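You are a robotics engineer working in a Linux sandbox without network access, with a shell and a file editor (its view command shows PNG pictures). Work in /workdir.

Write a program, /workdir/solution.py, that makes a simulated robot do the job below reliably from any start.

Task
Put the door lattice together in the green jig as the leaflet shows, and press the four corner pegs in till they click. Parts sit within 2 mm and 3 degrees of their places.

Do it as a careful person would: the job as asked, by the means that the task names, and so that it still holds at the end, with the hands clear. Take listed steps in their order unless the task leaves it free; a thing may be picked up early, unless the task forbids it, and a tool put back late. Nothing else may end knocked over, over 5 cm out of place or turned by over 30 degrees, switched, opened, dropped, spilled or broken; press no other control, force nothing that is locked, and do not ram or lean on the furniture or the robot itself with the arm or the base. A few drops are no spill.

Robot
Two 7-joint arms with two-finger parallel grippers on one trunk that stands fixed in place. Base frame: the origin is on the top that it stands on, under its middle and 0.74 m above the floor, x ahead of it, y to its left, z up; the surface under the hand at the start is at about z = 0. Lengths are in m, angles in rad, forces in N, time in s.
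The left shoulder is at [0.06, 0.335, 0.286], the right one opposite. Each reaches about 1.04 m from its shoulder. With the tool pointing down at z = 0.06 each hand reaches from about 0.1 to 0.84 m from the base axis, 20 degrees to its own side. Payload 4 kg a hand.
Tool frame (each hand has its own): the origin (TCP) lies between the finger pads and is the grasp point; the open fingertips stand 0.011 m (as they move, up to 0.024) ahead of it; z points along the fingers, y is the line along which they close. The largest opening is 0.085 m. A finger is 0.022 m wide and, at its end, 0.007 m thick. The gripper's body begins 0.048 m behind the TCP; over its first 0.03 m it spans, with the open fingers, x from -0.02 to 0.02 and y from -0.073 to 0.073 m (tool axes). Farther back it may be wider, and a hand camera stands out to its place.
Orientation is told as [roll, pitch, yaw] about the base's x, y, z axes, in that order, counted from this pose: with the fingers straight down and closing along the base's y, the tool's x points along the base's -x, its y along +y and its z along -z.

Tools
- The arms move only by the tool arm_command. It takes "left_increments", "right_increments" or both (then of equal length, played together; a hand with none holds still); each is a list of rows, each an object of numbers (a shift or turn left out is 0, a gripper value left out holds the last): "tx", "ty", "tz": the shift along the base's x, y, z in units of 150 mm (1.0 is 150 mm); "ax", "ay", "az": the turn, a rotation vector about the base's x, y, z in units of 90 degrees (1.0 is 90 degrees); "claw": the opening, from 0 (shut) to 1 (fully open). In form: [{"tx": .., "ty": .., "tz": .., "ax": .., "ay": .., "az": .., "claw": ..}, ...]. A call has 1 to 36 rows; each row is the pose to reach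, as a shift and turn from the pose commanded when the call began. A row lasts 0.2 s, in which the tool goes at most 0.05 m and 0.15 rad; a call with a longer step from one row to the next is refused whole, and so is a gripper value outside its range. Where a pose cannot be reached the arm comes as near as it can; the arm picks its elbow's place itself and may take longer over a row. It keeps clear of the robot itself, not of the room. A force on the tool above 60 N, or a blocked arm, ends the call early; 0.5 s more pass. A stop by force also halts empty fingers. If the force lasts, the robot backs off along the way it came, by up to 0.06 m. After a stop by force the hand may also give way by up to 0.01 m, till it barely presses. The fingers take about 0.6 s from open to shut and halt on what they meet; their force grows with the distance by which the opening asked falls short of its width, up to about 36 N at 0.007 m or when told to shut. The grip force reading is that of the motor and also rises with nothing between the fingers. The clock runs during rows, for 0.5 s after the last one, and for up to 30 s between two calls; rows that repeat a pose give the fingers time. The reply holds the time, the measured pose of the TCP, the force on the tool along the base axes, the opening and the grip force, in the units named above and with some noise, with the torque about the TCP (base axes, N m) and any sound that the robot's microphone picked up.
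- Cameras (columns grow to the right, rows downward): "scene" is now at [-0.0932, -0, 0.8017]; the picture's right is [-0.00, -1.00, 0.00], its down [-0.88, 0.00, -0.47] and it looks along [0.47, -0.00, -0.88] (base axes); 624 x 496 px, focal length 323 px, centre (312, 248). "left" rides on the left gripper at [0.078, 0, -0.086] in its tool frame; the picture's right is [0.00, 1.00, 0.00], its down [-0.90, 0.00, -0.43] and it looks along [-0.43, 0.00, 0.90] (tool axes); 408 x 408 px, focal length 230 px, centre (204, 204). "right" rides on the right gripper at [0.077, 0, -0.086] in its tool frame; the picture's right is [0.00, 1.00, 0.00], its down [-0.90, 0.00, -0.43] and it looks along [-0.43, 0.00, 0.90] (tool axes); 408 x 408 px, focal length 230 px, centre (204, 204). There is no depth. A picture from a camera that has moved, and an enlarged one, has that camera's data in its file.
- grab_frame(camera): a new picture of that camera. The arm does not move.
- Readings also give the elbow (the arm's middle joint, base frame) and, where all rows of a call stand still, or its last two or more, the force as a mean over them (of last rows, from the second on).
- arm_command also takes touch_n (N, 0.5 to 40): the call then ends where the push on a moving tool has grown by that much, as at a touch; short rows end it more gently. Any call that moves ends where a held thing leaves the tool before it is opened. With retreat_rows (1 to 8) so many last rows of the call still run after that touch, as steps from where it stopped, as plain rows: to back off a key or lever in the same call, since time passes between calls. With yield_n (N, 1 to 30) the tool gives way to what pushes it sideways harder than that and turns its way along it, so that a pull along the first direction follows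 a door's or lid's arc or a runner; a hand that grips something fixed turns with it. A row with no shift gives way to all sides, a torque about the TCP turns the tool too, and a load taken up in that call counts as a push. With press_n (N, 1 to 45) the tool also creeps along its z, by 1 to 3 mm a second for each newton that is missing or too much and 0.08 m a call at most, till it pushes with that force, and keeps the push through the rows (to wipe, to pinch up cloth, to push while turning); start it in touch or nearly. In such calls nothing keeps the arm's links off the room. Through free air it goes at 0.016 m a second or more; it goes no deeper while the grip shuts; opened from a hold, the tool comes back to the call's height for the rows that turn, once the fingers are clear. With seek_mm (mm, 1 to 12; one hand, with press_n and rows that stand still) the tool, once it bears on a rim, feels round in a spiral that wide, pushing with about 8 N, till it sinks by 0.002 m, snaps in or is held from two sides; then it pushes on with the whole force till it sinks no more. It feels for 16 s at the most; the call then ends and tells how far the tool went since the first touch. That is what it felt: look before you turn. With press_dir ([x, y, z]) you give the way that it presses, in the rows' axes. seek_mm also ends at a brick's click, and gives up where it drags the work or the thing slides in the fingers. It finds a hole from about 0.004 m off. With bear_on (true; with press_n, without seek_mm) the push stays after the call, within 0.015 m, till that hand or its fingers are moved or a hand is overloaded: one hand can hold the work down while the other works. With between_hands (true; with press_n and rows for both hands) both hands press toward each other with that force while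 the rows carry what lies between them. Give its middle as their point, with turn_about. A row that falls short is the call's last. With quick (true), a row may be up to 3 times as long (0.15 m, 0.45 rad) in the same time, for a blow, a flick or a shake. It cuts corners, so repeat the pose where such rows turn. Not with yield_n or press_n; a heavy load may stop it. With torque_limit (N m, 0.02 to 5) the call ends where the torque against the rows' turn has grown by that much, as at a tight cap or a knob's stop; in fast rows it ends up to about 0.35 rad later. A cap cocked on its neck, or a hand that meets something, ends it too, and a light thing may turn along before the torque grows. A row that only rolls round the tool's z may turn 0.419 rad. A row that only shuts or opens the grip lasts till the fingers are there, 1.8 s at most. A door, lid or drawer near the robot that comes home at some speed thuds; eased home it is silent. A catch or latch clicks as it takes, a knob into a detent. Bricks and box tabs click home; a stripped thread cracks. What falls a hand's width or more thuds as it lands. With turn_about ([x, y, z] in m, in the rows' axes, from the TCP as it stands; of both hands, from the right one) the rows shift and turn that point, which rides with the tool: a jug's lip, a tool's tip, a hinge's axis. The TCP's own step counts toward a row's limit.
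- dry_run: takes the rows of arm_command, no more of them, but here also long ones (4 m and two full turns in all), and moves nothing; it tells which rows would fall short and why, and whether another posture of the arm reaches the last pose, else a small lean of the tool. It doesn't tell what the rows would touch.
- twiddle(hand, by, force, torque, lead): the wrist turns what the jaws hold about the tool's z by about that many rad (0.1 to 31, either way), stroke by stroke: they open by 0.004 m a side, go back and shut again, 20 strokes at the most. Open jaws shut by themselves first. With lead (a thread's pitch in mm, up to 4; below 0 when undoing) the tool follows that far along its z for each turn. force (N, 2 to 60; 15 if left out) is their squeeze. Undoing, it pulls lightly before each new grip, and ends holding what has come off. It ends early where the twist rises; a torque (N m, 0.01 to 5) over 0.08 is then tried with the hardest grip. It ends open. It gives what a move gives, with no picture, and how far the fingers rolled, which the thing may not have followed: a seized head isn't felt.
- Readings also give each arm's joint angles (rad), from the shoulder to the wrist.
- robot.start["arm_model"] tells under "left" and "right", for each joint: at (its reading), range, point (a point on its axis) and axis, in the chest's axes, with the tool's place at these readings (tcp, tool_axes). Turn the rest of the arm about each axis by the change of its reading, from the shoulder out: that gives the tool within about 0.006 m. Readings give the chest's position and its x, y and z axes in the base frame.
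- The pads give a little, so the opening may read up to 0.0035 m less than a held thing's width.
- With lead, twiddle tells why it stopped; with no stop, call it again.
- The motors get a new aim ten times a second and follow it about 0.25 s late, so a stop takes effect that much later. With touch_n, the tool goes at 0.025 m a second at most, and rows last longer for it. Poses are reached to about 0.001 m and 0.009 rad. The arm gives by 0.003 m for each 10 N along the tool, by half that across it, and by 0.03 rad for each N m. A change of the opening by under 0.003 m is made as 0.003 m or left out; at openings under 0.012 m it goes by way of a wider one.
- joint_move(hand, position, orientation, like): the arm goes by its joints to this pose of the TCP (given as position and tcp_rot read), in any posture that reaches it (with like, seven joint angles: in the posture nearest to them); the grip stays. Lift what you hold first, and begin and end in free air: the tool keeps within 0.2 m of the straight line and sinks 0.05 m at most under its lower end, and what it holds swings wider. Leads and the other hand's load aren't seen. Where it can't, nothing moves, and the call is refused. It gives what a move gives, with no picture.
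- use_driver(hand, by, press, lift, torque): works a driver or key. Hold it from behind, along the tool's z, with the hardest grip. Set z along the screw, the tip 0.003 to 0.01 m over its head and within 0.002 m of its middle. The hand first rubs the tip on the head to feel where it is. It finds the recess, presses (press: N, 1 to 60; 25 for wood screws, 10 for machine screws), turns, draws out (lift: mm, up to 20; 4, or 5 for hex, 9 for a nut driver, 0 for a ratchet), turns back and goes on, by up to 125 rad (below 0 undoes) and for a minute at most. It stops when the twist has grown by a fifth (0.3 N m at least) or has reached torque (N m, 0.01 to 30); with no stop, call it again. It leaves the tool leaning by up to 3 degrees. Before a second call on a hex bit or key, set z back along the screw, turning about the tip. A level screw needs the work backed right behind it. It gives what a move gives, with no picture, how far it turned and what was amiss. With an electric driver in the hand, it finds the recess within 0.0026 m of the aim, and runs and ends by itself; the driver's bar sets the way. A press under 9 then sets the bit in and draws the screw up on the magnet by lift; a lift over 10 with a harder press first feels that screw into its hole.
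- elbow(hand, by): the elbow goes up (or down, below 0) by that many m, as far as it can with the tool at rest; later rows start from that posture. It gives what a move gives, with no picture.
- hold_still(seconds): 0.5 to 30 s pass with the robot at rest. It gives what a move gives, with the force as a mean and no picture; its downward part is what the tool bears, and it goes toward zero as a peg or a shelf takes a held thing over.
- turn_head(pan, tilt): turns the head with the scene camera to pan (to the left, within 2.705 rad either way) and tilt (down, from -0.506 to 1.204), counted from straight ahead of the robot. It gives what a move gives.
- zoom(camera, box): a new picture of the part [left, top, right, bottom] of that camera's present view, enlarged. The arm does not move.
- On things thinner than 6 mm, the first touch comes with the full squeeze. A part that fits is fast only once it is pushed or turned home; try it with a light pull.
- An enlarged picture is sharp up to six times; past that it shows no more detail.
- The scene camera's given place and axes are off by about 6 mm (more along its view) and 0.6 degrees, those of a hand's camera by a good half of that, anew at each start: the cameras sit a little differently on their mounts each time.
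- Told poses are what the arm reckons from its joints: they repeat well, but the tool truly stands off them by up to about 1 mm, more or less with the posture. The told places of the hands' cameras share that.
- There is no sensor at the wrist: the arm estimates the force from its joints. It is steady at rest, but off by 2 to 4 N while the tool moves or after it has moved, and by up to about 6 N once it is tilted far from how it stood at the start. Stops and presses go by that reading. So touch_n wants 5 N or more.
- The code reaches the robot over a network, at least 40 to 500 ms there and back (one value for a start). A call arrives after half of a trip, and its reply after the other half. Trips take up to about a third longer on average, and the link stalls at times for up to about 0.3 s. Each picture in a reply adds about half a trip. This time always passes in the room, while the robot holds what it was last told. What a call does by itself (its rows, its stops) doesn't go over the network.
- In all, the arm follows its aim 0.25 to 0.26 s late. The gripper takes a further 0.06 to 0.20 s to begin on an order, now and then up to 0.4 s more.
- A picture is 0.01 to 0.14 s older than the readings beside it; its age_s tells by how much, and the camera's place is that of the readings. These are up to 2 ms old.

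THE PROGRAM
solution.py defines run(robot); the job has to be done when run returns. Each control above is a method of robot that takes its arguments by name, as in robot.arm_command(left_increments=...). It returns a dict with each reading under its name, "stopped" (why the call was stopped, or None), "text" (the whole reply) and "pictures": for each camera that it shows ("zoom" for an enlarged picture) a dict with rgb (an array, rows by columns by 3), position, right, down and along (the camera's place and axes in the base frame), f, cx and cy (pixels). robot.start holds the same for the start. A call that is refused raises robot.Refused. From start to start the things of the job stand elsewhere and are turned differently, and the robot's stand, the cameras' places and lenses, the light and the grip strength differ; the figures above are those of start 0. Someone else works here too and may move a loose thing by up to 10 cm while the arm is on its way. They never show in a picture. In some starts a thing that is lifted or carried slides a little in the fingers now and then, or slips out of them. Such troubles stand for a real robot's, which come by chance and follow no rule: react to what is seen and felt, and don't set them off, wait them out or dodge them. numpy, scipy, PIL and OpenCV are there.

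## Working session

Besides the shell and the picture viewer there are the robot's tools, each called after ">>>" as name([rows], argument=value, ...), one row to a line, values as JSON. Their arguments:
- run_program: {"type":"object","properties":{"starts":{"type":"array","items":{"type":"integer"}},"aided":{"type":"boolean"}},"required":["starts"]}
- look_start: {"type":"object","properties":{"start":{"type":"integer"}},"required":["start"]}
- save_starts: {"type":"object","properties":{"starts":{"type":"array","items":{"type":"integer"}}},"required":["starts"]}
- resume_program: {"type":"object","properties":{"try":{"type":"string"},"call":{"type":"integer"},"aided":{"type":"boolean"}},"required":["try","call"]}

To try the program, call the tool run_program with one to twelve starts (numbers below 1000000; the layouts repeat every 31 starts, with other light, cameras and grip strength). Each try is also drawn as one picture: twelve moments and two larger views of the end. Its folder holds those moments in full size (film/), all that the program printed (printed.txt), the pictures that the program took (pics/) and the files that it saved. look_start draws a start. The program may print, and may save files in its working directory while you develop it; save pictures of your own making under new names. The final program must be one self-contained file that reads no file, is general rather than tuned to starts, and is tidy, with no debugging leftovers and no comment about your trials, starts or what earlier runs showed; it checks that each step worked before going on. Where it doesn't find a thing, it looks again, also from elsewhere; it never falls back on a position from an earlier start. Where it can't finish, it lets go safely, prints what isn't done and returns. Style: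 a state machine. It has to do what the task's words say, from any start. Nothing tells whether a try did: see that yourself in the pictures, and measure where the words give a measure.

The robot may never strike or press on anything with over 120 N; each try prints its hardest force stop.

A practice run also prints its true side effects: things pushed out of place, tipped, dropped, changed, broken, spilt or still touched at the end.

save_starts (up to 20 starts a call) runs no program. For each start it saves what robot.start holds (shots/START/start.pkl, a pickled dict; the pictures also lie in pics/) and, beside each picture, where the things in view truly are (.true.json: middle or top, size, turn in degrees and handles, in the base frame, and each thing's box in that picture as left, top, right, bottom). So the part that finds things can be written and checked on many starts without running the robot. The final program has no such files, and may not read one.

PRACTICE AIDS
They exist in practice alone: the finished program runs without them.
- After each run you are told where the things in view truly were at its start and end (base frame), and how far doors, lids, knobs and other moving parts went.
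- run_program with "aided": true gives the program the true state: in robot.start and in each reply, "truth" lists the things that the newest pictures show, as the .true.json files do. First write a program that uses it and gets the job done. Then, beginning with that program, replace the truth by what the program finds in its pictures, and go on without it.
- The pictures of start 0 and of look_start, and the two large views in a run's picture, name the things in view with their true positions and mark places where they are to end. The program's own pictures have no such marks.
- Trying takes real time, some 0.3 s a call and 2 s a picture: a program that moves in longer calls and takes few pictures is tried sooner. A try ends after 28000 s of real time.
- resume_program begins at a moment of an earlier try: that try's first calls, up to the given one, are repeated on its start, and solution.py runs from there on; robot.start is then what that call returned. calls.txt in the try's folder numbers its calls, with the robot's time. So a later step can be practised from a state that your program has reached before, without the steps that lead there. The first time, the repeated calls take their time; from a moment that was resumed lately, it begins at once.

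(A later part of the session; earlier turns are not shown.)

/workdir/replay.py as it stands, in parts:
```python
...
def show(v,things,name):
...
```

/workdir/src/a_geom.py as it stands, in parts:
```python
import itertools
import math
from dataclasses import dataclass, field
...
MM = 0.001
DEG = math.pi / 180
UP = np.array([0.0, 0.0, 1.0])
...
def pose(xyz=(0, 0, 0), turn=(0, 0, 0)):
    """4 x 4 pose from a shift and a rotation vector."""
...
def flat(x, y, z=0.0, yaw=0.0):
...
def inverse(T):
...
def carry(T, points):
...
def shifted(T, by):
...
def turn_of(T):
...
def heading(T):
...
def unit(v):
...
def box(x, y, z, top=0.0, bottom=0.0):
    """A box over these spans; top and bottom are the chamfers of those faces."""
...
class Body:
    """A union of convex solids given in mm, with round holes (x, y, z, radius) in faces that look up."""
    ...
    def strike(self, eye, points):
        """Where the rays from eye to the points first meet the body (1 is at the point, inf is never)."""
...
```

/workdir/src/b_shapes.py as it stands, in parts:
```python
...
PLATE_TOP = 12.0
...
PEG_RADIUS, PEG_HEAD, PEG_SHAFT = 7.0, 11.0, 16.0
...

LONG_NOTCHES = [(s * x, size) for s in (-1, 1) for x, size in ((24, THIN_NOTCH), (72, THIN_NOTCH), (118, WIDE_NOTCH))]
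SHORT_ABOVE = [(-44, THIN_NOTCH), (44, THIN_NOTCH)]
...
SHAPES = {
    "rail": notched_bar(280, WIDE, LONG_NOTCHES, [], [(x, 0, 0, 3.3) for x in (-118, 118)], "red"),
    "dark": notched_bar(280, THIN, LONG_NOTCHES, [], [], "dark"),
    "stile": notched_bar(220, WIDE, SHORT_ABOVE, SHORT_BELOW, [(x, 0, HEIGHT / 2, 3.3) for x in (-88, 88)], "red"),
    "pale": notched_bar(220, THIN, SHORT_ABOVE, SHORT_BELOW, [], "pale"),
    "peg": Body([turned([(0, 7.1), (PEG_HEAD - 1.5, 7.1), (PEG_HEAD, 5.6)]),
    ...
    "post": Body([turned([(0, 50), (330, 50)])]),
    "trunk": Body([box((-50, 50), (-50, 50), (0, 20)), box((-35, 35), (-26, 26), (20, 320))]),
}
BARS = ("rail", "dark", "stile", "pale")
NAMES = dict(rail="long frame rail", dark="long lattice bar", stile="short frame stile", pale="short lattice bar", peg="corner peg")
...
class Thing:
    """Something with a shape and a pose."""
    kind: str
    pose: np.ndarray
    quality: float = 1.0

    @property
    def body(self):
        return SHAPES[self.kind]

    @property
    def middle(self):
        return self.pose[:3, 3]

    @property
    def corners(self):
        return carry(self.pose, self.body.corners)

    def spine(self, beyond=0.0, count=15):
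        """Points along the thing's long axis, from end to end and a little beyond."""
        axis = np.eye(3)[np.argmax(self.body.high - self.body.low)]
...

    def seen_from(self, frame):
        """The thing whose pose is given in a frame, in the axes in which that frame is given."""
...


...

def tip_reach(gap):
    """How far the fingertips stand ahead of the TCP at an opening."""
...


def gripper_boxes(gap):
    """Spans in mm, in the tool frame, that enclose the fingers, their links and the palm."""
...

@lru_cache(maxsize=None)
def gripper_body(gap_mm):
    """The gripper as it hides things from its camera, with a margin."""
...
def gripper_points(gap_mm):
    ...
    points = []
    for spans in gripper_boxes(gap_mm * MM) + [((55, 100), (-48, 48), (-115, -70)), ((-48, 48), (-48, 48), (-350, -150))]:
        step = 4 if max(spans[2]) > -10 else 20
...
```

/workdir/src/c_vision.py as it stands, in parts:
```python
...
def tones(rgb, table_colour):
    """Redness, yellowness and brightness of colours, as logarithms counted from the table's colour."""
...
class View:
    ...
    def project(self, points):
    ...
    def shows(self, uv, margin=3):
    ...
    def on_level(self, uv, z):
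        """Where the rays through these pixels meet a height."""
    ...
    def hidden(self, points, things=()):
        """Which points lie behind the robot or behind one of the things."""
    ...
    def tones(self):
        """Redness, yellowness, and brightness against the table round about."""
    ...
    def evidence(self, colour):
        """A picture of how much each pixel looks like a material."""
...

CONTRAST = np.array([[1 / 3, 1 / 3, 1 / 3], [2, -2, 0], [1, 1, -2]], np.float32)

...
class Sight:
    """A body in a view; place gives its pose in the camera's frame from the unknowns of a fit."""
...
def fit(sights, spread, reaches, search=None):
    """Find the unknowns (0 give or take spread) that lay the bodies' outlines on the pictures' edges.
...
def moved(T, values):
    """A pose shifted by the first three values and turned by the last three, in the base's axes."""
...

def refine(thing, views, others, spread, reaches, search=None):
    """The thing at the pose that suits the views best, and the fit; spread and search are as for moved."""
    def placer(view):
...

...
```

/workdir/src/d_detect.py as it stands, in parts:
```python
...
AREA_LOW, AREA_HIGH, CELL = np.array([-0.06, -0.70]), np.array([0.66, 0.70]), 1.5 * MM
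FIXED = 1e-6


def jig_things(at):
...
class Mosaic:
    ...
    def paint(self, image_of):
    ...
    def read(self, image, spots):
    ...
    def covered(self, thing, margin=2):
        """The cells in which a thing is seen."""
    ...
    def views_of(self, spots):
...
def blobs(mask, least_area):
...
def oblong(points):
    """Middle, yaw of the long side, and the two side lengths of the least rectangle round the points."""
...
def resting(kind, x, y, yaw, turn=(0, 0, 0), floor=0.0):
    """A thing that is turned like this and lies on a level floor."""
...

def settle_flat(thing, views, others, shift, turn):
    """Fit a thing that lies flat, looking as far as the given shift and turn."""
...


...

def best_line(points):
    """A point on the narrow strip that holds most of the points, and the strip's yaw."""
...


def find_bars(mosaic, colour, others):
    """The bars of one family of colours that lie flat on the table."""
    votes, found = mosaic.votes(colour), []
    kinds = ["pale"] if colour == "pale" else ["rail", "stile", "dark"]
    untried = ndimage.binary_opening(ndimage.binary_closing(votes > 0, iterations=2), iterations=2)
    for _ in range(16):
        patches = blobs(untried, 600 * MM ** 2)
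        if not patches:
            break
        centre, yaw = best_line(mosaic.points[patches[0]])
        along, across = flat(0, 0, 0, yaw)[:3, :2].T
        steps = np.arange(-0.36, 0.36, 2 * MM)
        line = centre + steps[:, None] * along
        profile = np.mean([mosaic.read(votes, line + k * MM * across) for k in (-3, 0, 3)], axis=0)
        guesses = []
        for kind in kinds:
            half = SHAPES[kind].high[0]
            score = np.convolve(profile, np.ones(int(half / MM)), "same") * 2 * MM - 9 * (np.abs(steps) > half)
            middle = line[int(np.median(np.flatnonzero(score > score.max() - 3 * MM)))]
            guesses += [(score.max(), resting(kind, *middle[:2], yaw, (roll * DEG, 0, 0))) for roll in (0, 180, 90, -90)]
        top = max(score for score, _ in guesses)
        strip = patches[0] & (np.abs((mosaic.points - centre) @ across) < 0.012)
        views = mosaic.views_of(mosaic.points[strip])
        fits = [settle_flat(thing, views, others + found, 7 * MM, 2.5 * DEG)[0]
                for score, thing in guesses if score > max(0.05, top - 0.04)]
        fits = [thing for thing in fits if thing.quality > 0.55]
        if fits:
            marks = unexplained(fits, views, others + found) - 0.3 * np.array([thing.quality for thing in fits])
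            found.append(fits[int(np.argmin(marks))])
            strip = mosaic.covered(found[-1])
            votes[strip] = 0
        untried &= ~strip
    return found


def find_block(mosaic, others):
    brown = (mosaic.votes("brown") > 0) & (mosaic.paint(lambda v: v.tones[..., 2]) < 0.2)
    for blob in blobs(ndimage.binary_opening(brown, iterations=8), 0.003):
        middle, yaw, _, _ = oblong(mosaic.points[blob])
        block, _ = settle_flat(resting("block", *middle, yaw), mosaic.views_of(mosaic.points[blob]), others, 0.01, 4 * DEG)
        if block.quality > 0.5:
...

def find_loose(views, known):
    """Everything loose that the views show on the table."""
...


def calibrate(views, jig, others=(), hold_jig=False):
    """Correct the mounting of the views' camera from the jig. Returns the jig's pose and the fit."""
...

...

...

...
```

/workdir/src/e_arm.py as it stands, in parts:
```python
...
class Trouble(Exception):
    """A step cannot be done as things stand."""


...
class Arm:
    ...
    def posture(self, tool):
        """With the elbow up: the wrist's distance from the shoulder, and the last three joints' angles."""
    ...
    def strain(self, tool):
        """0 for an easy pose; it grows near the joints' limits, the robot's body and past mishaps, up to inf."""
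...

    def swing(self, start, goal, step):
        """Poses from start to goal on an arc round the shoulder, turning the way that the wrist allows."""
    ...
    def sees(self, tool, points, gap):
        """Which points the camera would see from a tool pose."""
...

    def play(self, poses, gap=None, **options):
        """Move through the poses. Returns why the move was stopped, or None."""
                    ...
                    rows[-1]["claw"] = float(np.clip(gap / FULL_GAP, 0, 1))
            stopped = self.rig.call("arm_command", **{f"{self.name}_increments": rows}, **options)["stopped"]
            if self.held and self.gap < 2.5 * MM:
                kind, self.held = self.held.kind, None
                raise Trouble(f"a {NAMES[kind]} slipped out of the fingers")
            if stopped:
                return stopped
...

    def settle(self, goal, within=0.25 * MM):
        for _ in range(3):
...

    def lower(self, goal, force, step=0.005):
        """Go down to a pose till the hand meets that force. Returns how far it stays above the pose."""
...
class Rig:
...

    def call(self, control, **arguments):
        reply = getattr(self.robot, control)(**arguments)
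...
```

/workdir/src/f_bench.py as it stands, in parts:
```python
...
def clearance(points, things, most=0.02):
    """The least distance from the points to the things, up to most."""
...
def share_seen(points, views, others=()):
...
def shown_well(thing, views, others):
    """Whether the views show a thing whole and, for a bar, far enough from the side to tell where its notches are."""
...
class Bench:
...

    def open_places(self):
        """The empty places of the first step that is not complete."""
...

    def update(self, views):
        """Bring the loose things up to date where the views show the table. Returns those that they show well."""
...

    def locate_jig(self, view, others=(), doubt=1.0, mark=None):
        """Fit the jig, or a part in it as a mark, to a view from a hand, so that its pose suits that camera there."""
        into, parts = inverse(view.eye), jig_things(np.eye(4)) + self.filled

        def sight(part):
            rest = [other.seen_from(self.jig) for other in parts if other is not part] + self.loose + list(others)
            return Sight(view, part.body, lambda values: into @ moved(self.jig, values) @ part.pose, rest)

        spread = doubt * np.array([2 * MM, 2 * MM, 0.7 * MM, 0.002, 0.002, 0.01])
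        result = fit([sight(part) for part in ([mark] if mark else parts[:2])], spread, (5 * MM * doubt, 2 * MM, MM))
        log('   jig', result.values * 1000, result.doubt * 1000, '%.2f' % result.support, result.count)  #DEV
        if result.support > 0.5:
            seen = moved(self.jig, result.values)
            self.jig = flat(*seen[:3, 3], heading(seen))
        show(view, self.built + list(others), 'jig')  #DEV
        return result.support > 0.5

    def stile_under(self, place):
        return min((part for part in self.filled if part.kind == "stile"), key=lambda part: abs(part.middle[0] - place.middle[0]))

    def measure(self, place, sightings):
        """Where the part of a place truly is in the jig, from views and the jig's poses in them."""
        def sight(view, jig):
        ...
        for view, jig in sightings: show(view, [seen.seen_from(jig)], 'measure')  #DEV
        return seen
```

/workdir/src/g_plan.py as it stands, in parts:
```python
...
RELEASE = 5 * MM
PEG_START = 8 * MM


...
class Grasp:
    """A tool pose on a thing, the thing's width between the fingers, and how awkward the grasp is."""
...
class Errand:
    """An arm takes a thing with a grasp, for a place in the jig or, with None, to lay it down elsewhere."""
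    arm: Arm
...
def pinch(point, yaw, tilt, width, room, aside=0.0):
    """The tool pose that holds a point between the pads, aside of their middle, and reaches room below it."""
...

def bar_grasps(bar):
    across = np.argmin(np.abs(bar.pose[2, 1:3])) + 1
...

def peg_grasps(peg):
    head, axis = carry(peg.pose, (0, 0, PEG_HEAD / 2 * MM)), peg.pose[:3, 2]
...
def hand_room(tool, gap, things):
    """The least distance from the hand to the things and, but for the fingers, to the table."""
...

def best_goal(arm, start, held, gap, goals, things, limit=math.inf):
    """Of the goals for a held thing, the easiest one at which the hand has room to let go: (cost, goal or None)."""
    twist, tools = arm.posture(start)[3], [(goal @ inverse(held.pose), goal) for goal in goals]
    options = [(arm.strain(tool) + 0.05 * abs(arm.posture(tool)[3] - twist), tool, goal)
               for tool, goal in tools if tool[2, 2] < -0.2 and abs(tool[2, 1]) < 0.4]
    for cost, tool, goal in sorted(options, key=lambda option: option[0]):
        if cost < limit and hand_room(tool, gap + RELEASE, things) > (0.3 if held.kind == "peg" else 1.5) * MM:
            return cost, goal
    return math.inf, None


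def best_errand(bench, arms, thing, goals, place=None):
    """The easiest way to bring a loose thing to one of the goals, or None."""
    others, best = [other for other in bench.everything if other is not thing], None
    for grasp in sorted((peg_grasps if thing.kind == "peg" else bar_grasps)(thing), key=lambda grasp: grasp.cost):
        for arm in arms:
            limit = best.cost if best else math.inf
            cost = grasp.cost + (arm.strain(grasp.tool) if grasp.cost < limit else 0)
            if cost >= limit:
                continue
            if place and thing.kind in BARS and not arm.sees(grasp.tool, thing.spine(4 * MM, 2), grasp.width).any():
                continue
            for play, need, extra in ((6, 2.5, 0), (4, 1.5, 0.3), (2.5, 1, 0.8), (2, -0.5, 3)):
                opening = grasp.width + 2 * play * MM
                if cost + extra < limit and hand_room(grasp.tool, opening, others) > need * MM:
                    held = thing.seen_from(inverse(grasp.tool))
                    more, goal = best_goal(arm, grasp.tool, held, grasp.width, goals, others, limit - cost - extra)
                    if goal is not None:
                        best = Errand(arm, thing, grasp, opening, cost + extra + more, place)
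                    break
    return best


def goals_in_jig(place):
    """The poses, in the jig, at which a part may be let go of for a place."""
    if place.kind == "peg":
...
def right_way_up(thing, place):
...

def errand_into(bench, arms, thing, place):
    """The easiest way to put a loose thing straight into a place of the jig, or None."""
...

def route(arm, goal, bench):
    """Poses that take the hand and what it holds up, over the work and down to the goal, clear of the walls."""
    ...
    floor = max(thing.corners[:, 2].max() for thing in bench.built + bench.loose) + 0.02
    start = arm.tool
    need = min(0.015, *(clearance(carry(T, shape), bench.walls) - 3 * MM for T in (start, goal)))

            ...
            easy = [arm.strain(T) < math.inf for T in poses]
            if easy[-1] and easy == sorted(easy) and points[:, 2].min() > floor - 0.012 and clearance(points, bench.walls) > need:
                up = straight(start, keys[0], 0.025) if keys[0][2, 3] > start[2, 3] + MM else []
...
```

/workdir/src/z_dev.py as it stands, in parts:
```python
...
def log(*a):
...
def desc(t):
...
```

```bash
cd /workdir && awk '/STATE inspect/{p=1} p' runs/010_start7/log.txt | grep -v '   pic' | cut -c1-170; grep -E 'STATE (search|survey)|loose' runs/010_start[127]/log.txt | cut -c1-400
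```

```text
STATE inspect t 775 tries 0
   travel left [323.41 224.42 218.65] [-49. -10.  -0.] 51 miss 1.0 None
   jig [-0.07 -0.45 -0.15 -0.14 -0.07  4.17] [0.23 0.26 0.48 1.87 1.91 1.69] 0.89 141
   travel left [ 318.66 -120.48  218.65] [ 41.18 -10.     0.  ] 44 miss 1.1 None
   jig [-0.37  0.5  -0.02  0.07  0.03 -0.17] [0.22 0.27 0.53 1.92 1.93 1.7 ] 0.82 144
   travel left [524.63  77.19 218.65] [-138.69  -10.      0.  ] 30 miss 1.3 None
   jig [-0.28 -0.32 -0.11  0.2   0.09  0.52] [0.37 0.23 0.52 1.87 1.93 2.03] 0.65 144
   measure rail [  0. -88.  21.] [-0.29 -0.49  0.3  -0.29 -0.04  0.6 ] [0.33 0.2  0.28 3.   3.75 2.72] 0.92 153
   measure rail [ 0. 88. 21.] [ 0.36 -0.65  0.19  0.35  0.39 -1.13] [0.59 0.14 0.5  2.98 5.74 1.79] 0.91 161
   measure dark [ 0.  0. 21.] [ 0.5  -0.46  0.13  0.5  -0.02  0.11] [0.43 0.21 0.34 3.   4.6  2.85] 0.93 120
   measure stile [118.   0.  21.] [-0.31  0.41  1.18  0.93  0.4   0.43] [0.17 0.32 0.4  6.04 2.99 2.54] 0.89 172
   measure stile [-118.    0.   21.] [-0.35 -0.46  0.59  0.6  -0.46  0.23] [0.23 0.3  0.34 5.02 3.   3.76] 0.85 153
   measure pale [72.  0. 21.] [-0.42  0.12  0.48  0.48  0.11  0.13] [0.17 0.33 0.31 4.07 2.98 2.26] 0.97 174
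   measure pale [24.  0. 21.] [-0.51  0.18  0.7   0.4   0.18  0.02] [0.21 0.37 0.27 3.99 3.   2.92] 0.88 162
   measure pale [-24.   0.  21.] [-0.44 -0.21  0.23  0.51 -0.21  0.01] [0.21 0.32 0.28 3.9  2.99 2.93] 0.93 172
   measure pale [-72.   0.  21.] [-0.23 -0.02  0.44  0.44 -0.03 -0.13] [0.21 0.31 0.29 3.84 2.99 2.94] 0.92 166
   measure dark [  0. -44.  21.] [-0.37 -0.32  0.09 -0.37  0.21 -0.31] [0.36 0.21 0.37 2.99 4.85 2.9 ] 0.86 159
   measure dark [ 0. 44. 21.] [ 0.33 -0.58  0.26  0.33  0.12 -0.06] [0.42 0.19 0.41 2.99 5.03 2.33] 0.86 155
   measure peg [118.  88.  30.] [ 0.09  0.04 -0.23  0.24  0.08 -0.23] [ 0.33  0.27  0.77 27.97 29.09  0.  ] 0.86 42
   measure peg [118. -88.  30.] [-0.06 -0.    0.02 -0.08  0.01  0.02] [ 0.28  0.31  0.69 29.11 27.68  0.  ] 0.94 36
   measure peg [-118.  -88.   30.] [-0.05 -0.1   0.11 -0.08 -0.19  0.11] [ 0.32  0.32  0.69 29.15 29.    0.  ] 0.94 36
   measure peg [-118.   88.   30.] [ 0.05 -0.09 -0.14  0.09 -0.18 -0.14] [ 0.34  0.31  0.97 28.55 29.18  0.  ] 0.91 32
STATE finish t 804 tries 0
   travel left [100.1 654.9 260.7] [180.   0.   0.] 32 miss 0.8 None
runs/010_start1/log.txt:   loose blockU(488,-282,11 q0.95) railU(336,281,9 q0.99) railU(361,204,9 q0.93) stileU(325,-250,9 q0.97) stileU(216,-193,9 q0.82) darkD(337,393,9 q0.99) darkD(345,349,9 q0.99) darkU(272,439,9 q0.98) paleU(323,-294,9 q0.96) paleU(326,-335,9 q1.00) paleU(362,-445,9 q0.99) paleU(452,-515,9 q0.98) pegS(398,-200,7 q1.00) pegS(253,-397,7 q0.97) pegS(516,-53,7 q1.00) pegS(187,-44
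runs/010_start1/log.txt:STATE search t 150 tries 0
runs/010_start1/log.txt:STATE survey t 150 tries 0
runs/010_start1/log.txt:   loose stileU(216,-193,9 q0.83) darkU(272,439,9 q0.97) blockU(488,-282,11 q0.97) stileU(325,-250,9 q0.97) darkD(337,393,9 q0.99) darkD(345,349,9 q0.99) paleU(326,-335,9 q0.99) paleU(323,-294,9 q0.95) paleU(452,-515,9 q0.97) paleU(362,-445,9 q0.99) pegS(398,-200,7 q1.00) pegS(252,-397,7 q1.00) pegS(516,-53,7 q1.00)
runs/010_start2/log.txt:   loose blockU(488,-229,11 q0.96) railU(429,271,9 q0.93) railU(276,511,9 q0.99) stileU(324,-216,9 q0.99) darkD(350,405,9 q1.00) stileU(294,-145,9 q0.85) darkD(313,444,9 q0.98) darkU(354,360,9 q1.00) paleU(361,-374,9 q0.99) paleU(285,-313,9 q0.99) paleU(297,-264,9 q0.93) paleU(301,-512,9 q0.99) pegS(435,-299,7 q1.00) pegS(505,53,7 q1.00) pegS(355,-437,7 q1.00) pegS(518,-361
runs/010_start7/log.txt:   loose blockU(490,-229,11 q0.97) railU(421,320,9 q0.99) railU(376,252,9 q0.97) darkD(445,480,9 q0.98) stileU(296,-203,9 q0.97) stileU(295,-153,9 q0.84) darkD(350,403,9 q1.00) darkU(329,368,9 q0.98) paleU(324,-248,9 q0.97) paleU(255,-463,9 q0.98) paleU(237,-364,9 q0.99) paleU(327,-293,9 q0.97) pegS(379,-394,7 q0.75) pegS(426,-390,7 q0.84) pegS(470,-403,7 q0.80) pegS(459,-1
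runs/010_start7/log.txt:STATE search t 676 tries 0
runs/010_start7/log.txt:STATE survey t 676 tries 0
runs/010_start7/log.txt:   loose blockU(490,-229,11 q0.95) pegS(426,-390,7 q0.81)
```

```bash
cd /workdir && rm -rf old/src_v2 && cp -r src old/src_v2 && python3 - <<'E'
import re
def sub(f,a,b,n=1):
    s=open(f).read(); assert s.count(a)>=1,(f,a); 
    if n==1: assert s.count(a)==1,(f,a,s.count(a))
    open(f,'w').write(s.replace(a,b))
def between(f,a,b,new):
    s=open(f).read(); i=s.index(a); j=s.index(b,i) if b else len(s); open(f,'w').write(s[:i]+new+s[j:])

# ---- shapes
f='src/b_shapes.py'
s=open(f).read(); i=s.index('def tip_reach'); j=s.index('@lru_cache(maxsize=None)\ndef gripper_body')
hand=s[i:j]; s=s[:i]+s[j:]
s=s.replace('LONG_NOTCHES = [',hand+'WRIST_BOXES = [((55, 100), (-48, 48), (-115, -70)), ((-48, 48), (-48, 48), (-350, -150))]\nLONG_NOTCHES = [')
s=s.replace('gripper_boxes(gap_mm * MM) + [((55, 100), (-48, 48), (-115, -70)), ((-48, 48), (-48, 48), (-350, -150))]','gripper_boxes(gap_mm * MM) + WRIST_BOXES')
s=s.replace('''    "trunk": Body(''','''    "hand": Body([box(*spans) for spans in gripper_boxes(0.02) + WRIST_BOXES]),
    "trunk": Body(''')
s=s.replace('''    def spine(self''','''    @property
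    def upward(self):
        """Of the thing's own axes and their opposites, the one that points up most."""
        axis = self.pose[:3, np.argmax(np.abs(self.pose[2, :3]))]
        return axis * np.sign(axis[2])

    @property
    def aloft(self):
        """Whether the thing is held up by something other than the table."""
        return self.corners[:, 2].max() - np.ptp(self.corners @ self.upward) > 3 * MM

    def spine(self''')
open(f,'w').write(s)

# ---- vision
f='src/c_vision.py'
between(f,'def refine(',None,'''def refine(thing, views, others, spread, reach):
    """The thing at the pose that suits the views best, and the fit.

    spread tells how far it may be shifted and turned, along and about level axes whose x is its heading.
    """
    axes, spread = flat(0, 0, 0, heading(thing.pose))[:3, :3], np.maximum(spread, FIXED)

    def at(values):
        return moved(thing.pose, (values.reshape(2, 3) @ axes.T).ravel())

    def placer(view):
        into = inverse(view.eye)
        return lambda values: into @ at(values)

    sights = [Sight(view, thing.body, placer(view), others) for view in views]
    result = fit(sights, spread, (reach, 2 * MM, MM), spread * [1, 1, 1, 0, 1, 1])
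    return Thing(thing.kind, at(result.values), result.support), result
''')
sub(f,'CONTRAST = np','FIXED = 1e-6\nCONTRAST = np')

# ---- detect
f='src/d_detect.py'
sub(f,'FIXED = 1e-6\n','FAMILIES = {"red": ("rail", "stile", "dark"), "pale": ("pale",)}\n')
between(f,'def settle_flat(','def best_line','''def on_the_level(shift, turn):
    """The spread and the reach for a fit in which a thing can only slide and spin."""
    return [shift, shift, 0, 0, 0, turn], 1.5 * shift


def follow(thing, views, others):
    """Fit a thing that is thought to lie about where it was last seen."""
    return refine(thing, views, others, *on_the_level(4 * MM, (15 if thing.kind == "peg" else 2) * DEG))


def unexplained(candidates, views, others):
    """For each candidate, the share of the colours' variance round them that its faces do not account for."""
    left, total = np.zeros(len(candidates)), 1e-9
    for view in views:
        mask = np.zeros(view.size[::-1], np.uint8)
        for thing in candidates:
            cv2.fillConvexPoly(mask, cv2.convexHull(np.clip(view.project(thing.corners), -5000, 5000).astype(np.int32)), 1)
        rows, columns = np.nonzero(cv2.dilate(mask, np.ones((5, 5), np.uint8)))
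        pick = slice(None, None, 1 + len(rows) // 6000)
        rows, columns = rows[pick], columns[pick]
        spots = view.on_level(np.stack([columns, rows], axis=1) + 0.5, candidates[0].middle[2])
        free = ~view.hidden(spots, others)
        if free.sum() < 20:
            continue
        spots, eye = spots[free], view.eye[:3, 3]
        colours = view.tones[rows[free], columns[free]] * [3, 2, 1]
        total += colours.var(axis=0).sum() * len(colours)
        for index, thing in enumerate(candidates):
            into = inverse(thing.pose)
            hit = thing.body.strike(carry(into, eye), carry(into, spots))
            level = (eye + np.minimum(hit, 9)[:, None] * (spots - eye)) @ thing.upward
            face = np.isfinite(hit) * (1 + (level > (thing.corners @ thing.upward).max() - 0.8 * MM))
            left[index] += sum(colours[face == k].var(axis=0).sum() * (face == k).sum() for k in np.unique(face))
    return left / total


def likeliest(guesses, views, others, spread, reach):
    """The guess that accounts best for the views once it is fitted, or None if none does."""
    fits = [refine(thing, views, others, spread, reach)[0] for thing in guesses]
    fits = [thing for thing in fits if thing.quality > (0.6 if thing.kind == "peg" else 0.55)]
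    if not fits:
        return None
    marks = unexplained(fits, views, others) - 0.4 * np.array([thing.quality for thing in fits])
    log('   likeliest', *['%s %.2f' % (desc(t), m) for m, t in sorted(zip(marks, fits), key=lambda p: p[0])[:4]]) if spread[2] else 0  #DEV
    return fits[int(np.argmin(marks))]


def bar_guesses(colour, centre, along, votes_at):
    """Bars on a line, with each face up, whose lengths suit the votes for their colour along it."""
    steps = np.arange(-0.36, 0.36, 2 * MM)
    line, across = centre + steps[:, None] * along, unit(np.cross(UP, along))
    profile = np.mean([votes_at(line + k * MM * across) for k in (-3, 0, 3)], axis=0)
    guesses = []
    for kind in FAMILIES[colour]:
        half = SHAPES[kind].high[0]
        score = np.convolve(profile, np.ones(int(half / MM)), "same") * 2 * MM - 9 * (np.abs(steps) > half)
        T = pose(line[int(np.median(np.flatnonzero(score > score.max() - 3 * MM)))])
        T[:3, :3] = np.stack([along, across, np.cross(along, across)], axis=1)
        guesses += [(score.max(), Thing(kind, T @ pose(turn=(roll * DEG, 0, 0)))) for roll in (0, 180, 90, -90)]
    top = max(score for score, _ in guesses)
    return [thing for score, thing in guesses if score > max(0.05, top - 0.04)]


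def peg_guesses(head, floor):
    """Pegs with their heads about at a spot, lying any way round or standing on their heads."""
    return [resting("peg", *(head[:2] - 5 * MM * flat(0, 0, 0, yaw)[:2, 0]), yaw, (0, math.pi / 2, 0), floor)
            for yaw in np.arange(8) * 45 * DEG] + [resting("peg", *head[:2], 0, (math.pi, 0, 0), floor)]


def laid_flat(thing, floor=0.0):
    """The thing as it would lie on a level floor, with the same side up."""
    T = moved(thing.pose, [0, 0, 0, *unit(np.cross(thing.upward, UP)) * math.acos(min(1.0, thing.upward[2]))])
    return Thing(thing.kind, shifted(T, UP * (floor - carry(T, thing.body.corners)[:, 2].min())), thing.quality)


''')
between(f,'def find_bars(','def find_loose','''def find_bars(mosaic, colour, others):
    """The bars of one family of colours that lie flat on the table."""
    votes, found = mosaic.votes(colour), []
    untried = ndimage.binary_opening(ndimage.binary_closing(votes > 0, iterations=2), iterations=2)
    for _ in range(16):
        patches = blobs(untried, 600 * MM ** 2)
        if not patches:
            break
        centre, yaw = best_line(mosaic.points[patches[0]])
        along, across = flat(0, 0, 0, yaw)[:3, :2].T
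        guesses = map(laid_flat, bar_guesses(colour, centre, along, lambda line: mosaic.read(votes, line)))
        strip = patches[0] & (np.abs((mosaic.points - centre) @ across) < 0.012)
        bar = likeliest(guesses, mosaic.views_of(mosaic.points[strip]), others + found, *on_the_level(7 * MM, 2.5 * DEG))
        if bar:
            found.append(bar)
            strip = mosaic.covered(bar)
            votes[strip] = 0
        untried &= ~strip
    return found


def find_block(mosaic, others):
    brown = (mosaic.votes("brown") > 0) & (mosaic.paint(lambda v: v.tones[..., 2]) < 0.2)
    for blob in blobs(ndimage.binary_opening(brown, iterations=8), 0.003):
        middle, yaw, _, _ = oblong(mosaic.points[blob])
        block, _ = refine(resting("block", *middle, yaw), mosaic.views_of(mosaic.points[blob]), others, *on_the_level(0.01, 4 * DEG))
        if block.quality > 0.5:
            return [block]
    return []


def find_pegs(mosaic, others):
    """The pegs on the table."""
    mask, found = mosaic.votes("pale") > 0, []
    for thing in others:
        if thing.body.colour in ("pale", "brown"):
            mask &= ~mosaic.covered(thing, 1)
    for blob in blobs(ndimage.binary_opening(ndimage.binary_closing(mask)), 70 * MM ** 2)[:14]:
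        depth = ndimage.distance_transform_edt(blob)
        if depth.max() * CELL < 3.5 * MM or blob.sum() * CELL ** 2 > 900 * MM ** 2:
            continue
        head, views = mosaic.points[depth > 0.8 * depth.max()].mean(axis=0), mosaic.views_of(mosaic.points[blob])
        if peg := likeliest(peg_guesses(head, 0.0), views, others + found, *on_the_level(4 * MM, 25 * DEG)):
            found.append(peg)
    return found


''')
sub(f,'def calibrate(views','''def novelty(view, colour, known):
    """A picture of where a colour is seen that no known thing accounts for."""
    rows, columns = np.nonzero(view.evidence(colour) > 0.5)
    alike = [thing for thing in known if thing.body.colour in (colour, "brown", None) or thing.kind in FAMILIES[colour]]
    mask = np.zeros(view.size[::-1], bool)
    mask[rows, columns] = ~view.hidden(view.on_level(np.stack([columns, rows], axis=1) + 0.5, -5 * MM), alike)
    return ndimage.binary_opening(mask).astype(np.float32)


def look_up(view, image, points):
    """The picture's values at points in space; 0 outside of it."""
    uv = view.project(points)
    columns, rows = np.clip(uv, 0, view.size - 1).astype(int).T
    return image[rows, columns] * view.shows(uv)


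def consent(views, colour, points, known):
    """From -1 to 1: how far the views that can see each point agree that it has a colour."""
    seen = np.array([view.shows(view.project(points)) & ~view.hidden(points, known) for view in views])
    votes = np.array([2 * look_up(view, view.evidence(colour), points) - 1 for view in views])
    return (votes * seen).sum(axis=0) / np.maximum(seen.sum(axis=0), 2)


def fullest_rod(points):
    """The points that lie in the one straight rod, about as thick as a bar, that holds the most of them."""
    pairs = points[np.random.default_rng(0).integers(len(points), size=(200, 2))]
    rods = [np.linalg.norm(np.cross(points - a, unit(b - a)), axis=1) < 0.014
            for a, b in pairs if np.linalg.norm(b - a) > 0.06 and abs(unit(b - a)[2]) < 0.4]
    return max(rods, key=np.sum, default=np.zeros(len(points), bool))


def find_astray(views, spot, known):
    """The parts round a spot that are not known, however and on whatever they lie, from views from several sides."""
    step, found = 3 * MM, []
    axes = [np.arange(at - 0.25, at + 0.25, step) for at in spot[:2]] + [np.arange(step, 0.07, step)]
    grid = np.stack(np.meshgrid(*axes, indexing="ij"), axis=-1)
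    grid_points = grid.reshape(-1, 3)

    def filled(colour):
        mask = sum(look_up(view, novelty(view, colour, known + found), grid_points) for view in views) >= 2
        mask &= ((grid_points[:, :2] > AREA_LOW) & (grid_points[:, :2] < AREA_HIGH)).all(axis=1)
        mask[mask] = consent(views, colour, grid_points[mask], known + found) > 0.45
        return mask.reshape(grid.shape[:3])

    def accept(thing):
        if thing:
            found.append(thing if thing.aloft else laid_flat(thing))

    for colour in FAMILIES:
        points = grid[filled(colour)]
        for _ in range(3):
            rod = fullest_rod(points) if len(points) else []
            log('   rod', colour, len(points), np.sum(rod))  #DEV
            if np.sum(rod) < 100:
                break
            centre = points[rod].mean(axis=0)
            along = np.linalg.svd(points[rod] - centre, full_matrices=False)[2][0]
            guesses = bar_guesses(colour, centre, along, lambda line: consent(views, colour, line, known + found))
            accept(likeliest(guesses, views, known + found, [6 * MM, 4 * MM, 6 * MM, 0.2, 0.05, 0.03], 9 * MM))
            points = points[np.linalg.norm(np.cross(points - centre, along), axis=1) > 0.018]
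    labels, _ = ndimage.label(filled("pale"))
    sizes = np.bincount(labels.ravel())
    for label in [k for k in np.argsort(-sizes) if k and 15 < sizes[k] < 600][:6]:
        head = grid[labels == label].mean(axis=0)
        log('   lump', sizes[label], head * 1000)  #DEV
        guesses = peg_guesses(head, max(0.0, head[2] - PEG_RADIUS * MM))
        accept(likeliest(guesses, views, known + found, [4 * MM, 4 * MM, 5 * MM, 0.1, 0.1, 0.4], 7 * MM))
    return found


def calibrate(views''')
E
grep -n "settle_flat" src/*.py
```

```text
src/f_bench.py:60:            fresh, result = settle_flat(thing, views, others, 4 * MM, (15 if thing.kind == "peg" else 2) * DEG)
src/h_job.py:212:        fresh, result = settle_flat(thing, [view], others, 4 * MM, (15 if thing.kind == "peg" else 2) * DEG)
```

```bash
cd /workdir && cat > ed.py <<'E'
def sub(f,a,b,n=1):
    f='/workdir/src/'+f; s=open(f).read(); assert s.count(a)>=1,(f,a)
    if n==1: assert s.count(a)==1,(f,a,s.count(a))
    open(f,'w').write(s.replace(a,b))
def between(f,a,b,new):
    f='/workdir/src/'+f; s=open(f).read(); i=s.index(a); j=s.index(b,i) if b else len(s); open(f,'w').write(s[:i]+new+s[j:])
E
python3 - <<'E'
from ed import *
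f='e_arm.py'
sub(f,'''    """A step cannot be done as things stand."""
''','''    """A step cannot be done as things stand. spots are where a part may now lie astray."""

    def __init__(self, text, spots=()):
        super().__init__(text)
        self.spots = list(spots)
''')
sub(f,'''    def swing(self''','''    def effort(self, tool):
        """The strain of working at a pose, to which the hand comes from above."""
        return max(self.strain(tool), self.strain(shifted(tool, 0.06 * UP)))

    def swing(self''')
sub(f,'''    def play(self''','''    @property
    def outfit(self):
        """The hand and what it holds, as things that may be in the other hand's way."""
        return [Thing("hand", self.tool)] + self.load

    def play(self''')
sub(f,'''            stopped = self.rig.call("arm_command", **{f"{self.name}_increments": rows}, **options)["stopped"]
            if self.held and self.gap < 2.5 * MM:
                kind, self.held = self.held.kind, None
                raise Trouble(f"a {NAMES[kind]} slipped out of the fingers")
''','''            before = self.load
            stopped = self.rig.call("arm_command", **{f"{self.name}_increments": rows}, **options)["stopped"]
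            if self.held and self.gap < 2.5 * MM:
                last_seen, self.held = (self.load + before if stopped else before + self.load), None
                raise Trouble(f"a {NAMES[last_seen[0].kind]} slipped out of the fingers", [thing.middle for thing in last_seen])
''')
between(f,'    def settle(','    def lower(','''    def miss(self, goal):
        """How far the hand is from a pose, where height and lean count little."""
        shift, turn = goal[:3, 3] - self.tool[:3, 3], turn_of(goal @ inverse(self.tool))
        return max(np.linalg.norm(shift * [1, 1, 0.3]), np.linalg.norm(turn * [0.03, 0.03, 0.1]))

    def settle(self, goal, within=0.25 * MM):
        """Go to a pose close by, and correct what is left."""
        for slack in np.array([0, 0, 0.15, 0.3, 0.5]) * MM:
            if self.miss(goal) > within + slack and self.line(goal, 0.01):
                raise Trouble("the hand met something")
        if self.miss(goal) > 2 * MM:
            self.mishaps.append(goal)
            raise Trouble("the hand does not reach its pose")

    def back_off(self, by):
        return self.line(self.tool @ pose((0, 0, -by)))

''')
sub(f,'''    def call(self, control''','''    def other(self, arm):
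        return next(other for other in self.arms if other is not arm)

    def call(self, control''')

f='f_bench.py'
between(f,'    def update(','    def locate_jig','''    def track(self, views):
        """Follow the loose things that the views show, and forget those that have gone. Returns those that are there."""
        fixed, kept, there = self.walls + self.built, [], []
        for thing in self.loose:
            if share_seen(thing.spine(), views, fixed) < 0.3:
                kept.append(thing)
                continue
            fresh, result = follow(thing, views, fixed + [other for other in self.loose if other is not thing])
            if result.support > 0.55:
                there.append(fresh if result.doubt[:2].max() < MM else thing)
        self.loose = kept + there
        return there

    def update(self, views):
        """Bring the loose things up to date where the views show the table. Returns those that they show well."""
        fixed = self.walls + self.built
        tracked = [thing for thing in self.track(views) if shown_well(thing, views, fixed)]
        kept = [thing for thing in self.loose if thing.aloft or thing not in tracked]
        found = find_loose(views, fixed + kept)
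        found += [thing for thing in tracked if not thing.aloft and clearance(thing.spine(-4 * MM), found) > 2 * MM]
        self.loose = kept + found
        return [thing for thing in self.loose if thing in tracked or (thing in found and shown_well(thing, views, fixed))]

''')
between(f,'    def locate_jig','    def stile_under','''    def locate_jig(self, view, others=(), doubt=1.0, mark=None):
        """Fit the jig, or a part in it as a mark, to a view from a hand, so that its pose suits that camera there."""
        into, parts = inverse(view.eye), jig_things(np.eye(4)) + self.filled

        def sight(part):
            rest = [other.seen_from(self.jig) for other in parts if other is not part] + self.loose + list(others)
            return Sight(view, part.body, lambda values: into @ moved(self.jig, values) @ part.pose, rest)

        spread = doubt * np.array([2 * MM, 2 * MM, 0.7 * MM, 0.002, 0.002, 0.01])
        result = fit([sight(part) for part in ([mark] if mark else parts[:2])], spread, (5 * MM * doubt, 2 * MM, MM),
                     spread * [2, 2, 0, 0, 0, 0] if mark else None)
        log('   jig', result.values * 1000, result.doubt * 1000, '%.2f' % result.support, result.count)  #DEV
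        if result.support > 0.5:
            seen = moved(self.jig, result.values)
            self.jig = flat(*seen[:3, 3], heading(seen))
        show(view, self.built + list(others), 'jig')  #DEV
        return result.support > 0.5

''')
sub(f,'''        """Where the part of a place truly is in the jig, from views and the jig's poses in them."""''',
'''        """How far the part of a place is off sideways and how far it stands proud (inf if it is not seen there).

        sightings are views, each with the jig's pose in it.
        """''')
sub(f,'''        return seen
''','''        error = seen.spine(0, 2) - place.spine(0, 2)
        return (np.abs(error[:, :2]).max(), error[:, 2].max()) if result.support > 0.6 else (math.inf, math.inf)
''')
sub(f,'''    def open_places(self):''','''    @property
    def strays(self):
        """The loose things that lie on the jig or on each other."""
        return [thing for thing in self.loose if thing.aloft]

    def open_places(self):''')

f='g_plan.py'
sub(f,'''    """An arm takes a thing with a grasp, for a place in the jig or, with None, to lay it down elsewhere."""''',
'''    """An arm takes a thing with a grasp, for a place in the jig or, with None, for somewhere else."""''')
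between(f,'def bar_grasps','def peg_grasps','''def bar_grasps(bar, up=None):
    """Grasps across a bar, from the face that is up."""
    up = bar.upward if up is None else up
    width, height = (np.ptp(bar.corners @ axis) for axis in (np.cross(up, bar.pose[:3, 0]), up))
    for axis in (bar.pose[:3, 0], -bar.pose[:3, 0]):
        frame = pose(bar.middle)
        frame[:3, :3] = np.stack([axis, np.cross(up, axis), up], axis=1)
        for offset in np.arange(-96, 97, 6) * MM:
            if abs(offset) < bar.body.high[0] - 0.03:
                for tilt in (0, 15, -15, 30, -25):
                    tool = pinch((-offset, 0, height / 2 - 6 * MM), 0, tilt * DEG, width, min(7 * MM, height - 8 * MM))
                    yield Grasp(frame @ tool, width, (offset / 0.07) ** 2 + abs(tilt) / 30)


''')
between(f,'def best_goal','def goals_in_jig','''def best_goal(arm, start, held, gap, goals, things, limit=math.inf):
    """Of the goals for a held thing, the easiest one at which the hand has room to let go: (cost, goal or None)."""
    twist, tools = arm.posture(start)[3], [(goal @ inverse(held.pose), goal) for goal in goals]
    options = [(arm.effort(tool) + 0.05 * abs(arm.posture(tool)[3] - twist), tool, goal) for tool, goal in tools if tool[2, 2] < -0.2]
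    for cost, tool, goal in sorted(options, key=lambda option: option[0]):
        if cost < limit and hand_room(tool, gap + RELEASE, things) > (0.3 if held.kind == "peg" else 1.5) * MM:
            return cost, goal
    return math.inf, None


def best_errand(bench, arms, thing, goals, place=None, limit=math.inf):
    """The easiest way, cheaper than the limit, to bring a loose thing to one of the goals, or None."""
    others, best = [other for other in bench.everything if other is not thing], None
    above_plate = thing.corners[:, 2].min() > (PLATE_TOP - 1.5) * MM
    round_it = [other for other in others if not (above_plate and other.kind == "plate")]
    for grasp in sorted((peg_grasps if thing.kind == "peg" else bar_grasps)(thing), key=lambda grasp: grasp.cost):
        for arm in arms:
            cost = grasp.cost + (arm.effort(grasp.tool) if grasp.cost < limit else 0)
            if cost >= limit:
                continue
            if place and thing.kind in BARS and not arm.sees(grasp.tool, thing.spine(4 * MM, 2), grasp.width).any():
                continue
            for play, need, extra in ((6, 2.5, 0), (4, 1.5, 0.3), (2.5, 1, 0.8), (2, -0.5, 3)):
                opening = grasp.width + 2 * play * MM
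                if cost + extra < limit and hand_room(grasp.tool, opening, round_it) > need * MM:
                    held = thing.seen_from(inverse(grasp.tool))
                    more, goal = best_goal(arm, grasp.tool, held, grasp.width, goals, others, limit - cost - extra)
                    if goal is not None:
                        limit = cost + extra + more
                        best = Errand(arm, thing, grasp, opening, limit, place)
                    break
    return best


''')
between(f,'def errand_into','def route','''def errand_into(bench, arms, thing, places, limit=math.inf):
    """The easiest way to put a loose thing straight into one of the places, or None."""
    best = None
    for place in places:
        if thing.kind == place.kind and right_way_up(thing, place):
            goals = [bench.jig @ goal for goal in goals_in_jig(place)]
            best = best_errand(bench, arms, thing, goals, place, best.cost if best else limit) or best
    return best


def goals_on_table(bench, thing):
    """Free poses on the table, on both sides of the jig, for a thing that keeps its side up."""
    lying = resting("peg", 0, 0, 0, (0, math.pi / 2, 0)) if thing.kind == "peg" else laid_flat(thing)
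    lying = flat(0, 0, 0, -heading(lying.pose)) @ shifted(lying.pose, -lying.middle * [1, 1, 0])
    others, goals = [other for other in bench.everything if other is not thing], []
    spots = [(x, y) for x in np.arange(0.19, 0.52, 0.03) for y in np.arange(-0.56, 0.57, 0.02)]
    for room in (0.05, 0.035, 0.025):
        for side, yaw in itertools.product((1, -1), np.arange(0, 360, 45) * DEG):
            home = bench.jig[:2, 3] + [0.03, side * 0.22]
            poses = (flat(*spot, 0, yaw) @ lying for spot in sorted(spots, key=lambda spot: math.dist(spot, home))[:220])
            goals += itertools.islice((T for T in poses if clearance(Thing(thing.kind, T).spine(), others, 0.06) > room), 1)
        if len(goals) >= 8:
            break
    return goals


def handy_goals(bench, arms, thing, places):
    """Those free poses on the table from which a thing can easily go on into one of the places."""
    rest = copy.copy(bench)
    rest.loose = [other for other in bench.loose if other is not thing]
    return [goal for goal in goals_on_table(bench, thing) if errand_into(rest, arms, Thing(thing.kind, goal), places, 2.0)]


def facing(arm):
    """The direction, half up and half to an arm's side, from which its hand comes when a bar is passed over."""
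    return unit(np.array([0, arm.side, 1.0]))


def goals_to_pass(bench, giver, bar, place):
    """Poses in the air at which a bar shows the other hand a face that is nearer to the one that belongs up."""
    level = laid_flat(bar)
    roll = math.atan2(level.pose[2, 1], level.pose[2, 2])
    height = max(thing.corners[:, 2].max() for thing in bench.built + bench.loose) + 0.06
    goals = []
    for x, side, yaw in itertools.product((0.41, 0.38), (1, -1), (0, math.pi)):
        goal = pose((x, bench.jig[1, 3] + side * 0.23, height), (-giver.side * 45 * DEG, 0, 0)) @ flat(0, 0, 0, yaw) @ pose(turn=(roll, 0, 0))
        nearer = place.pose[2, 2] * goal[:3, 2] @ facing(giver.rig.other(giver)) > -0.5
        if nearer and clearance(Thing(bar.kind, goal).spine(), bench.walls) > 0.018:
            goals.append(goal)
    return goals


def grasp_to_take_over(taker, bar, giver_tool, walls):
    """The easiest grasp on a bar that the other hand holds out, or None."""
    up = max((sign * axis for axis in bar.pose[:3, 1:3].T for sign in (1, -1)), key=lambda axis: axis @ facing(taker))
    things = walls + [Thing("hand", giver_tool)]
    grasps = [(grasp.cost + taker.strain(grasp.tool), grasp) for grasp in bar_grasps(bar, up)]
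    return next((grasp for cost, grasp in sorted(grasps, key=lambda pair: pair[0])
                 if cost < math.inf and hand_room(grasp.tool, grasp.width + PASSING_PLAY, things) > 0.012), None)


''')
sub(f,'PEG_START = 8 * MM\n','PASSING_PLAY = 16 * MM\nPEG_START = 8 * MM\n')
sub(f,'''    start = arm.tool
    need = min(0.015, *(clearance(carry(T, shape), bench.walls) - 3 * MM for T in (start, goal)))''','''    start, walls = arm.tool, bench.walls + arm.rig.other(arm).outfit
    need = min(0.015, *(clearance(carry(T, shape), walls) - 3 * MM for T in (start, goal)))''')
sub(f,'clearance(points, bench.walls) > need','clearance(points, walls) > need')
sub('a_geom.py','import itertools\n','import copy\nimport itertools\n')
E
```

```text
(no output)
```

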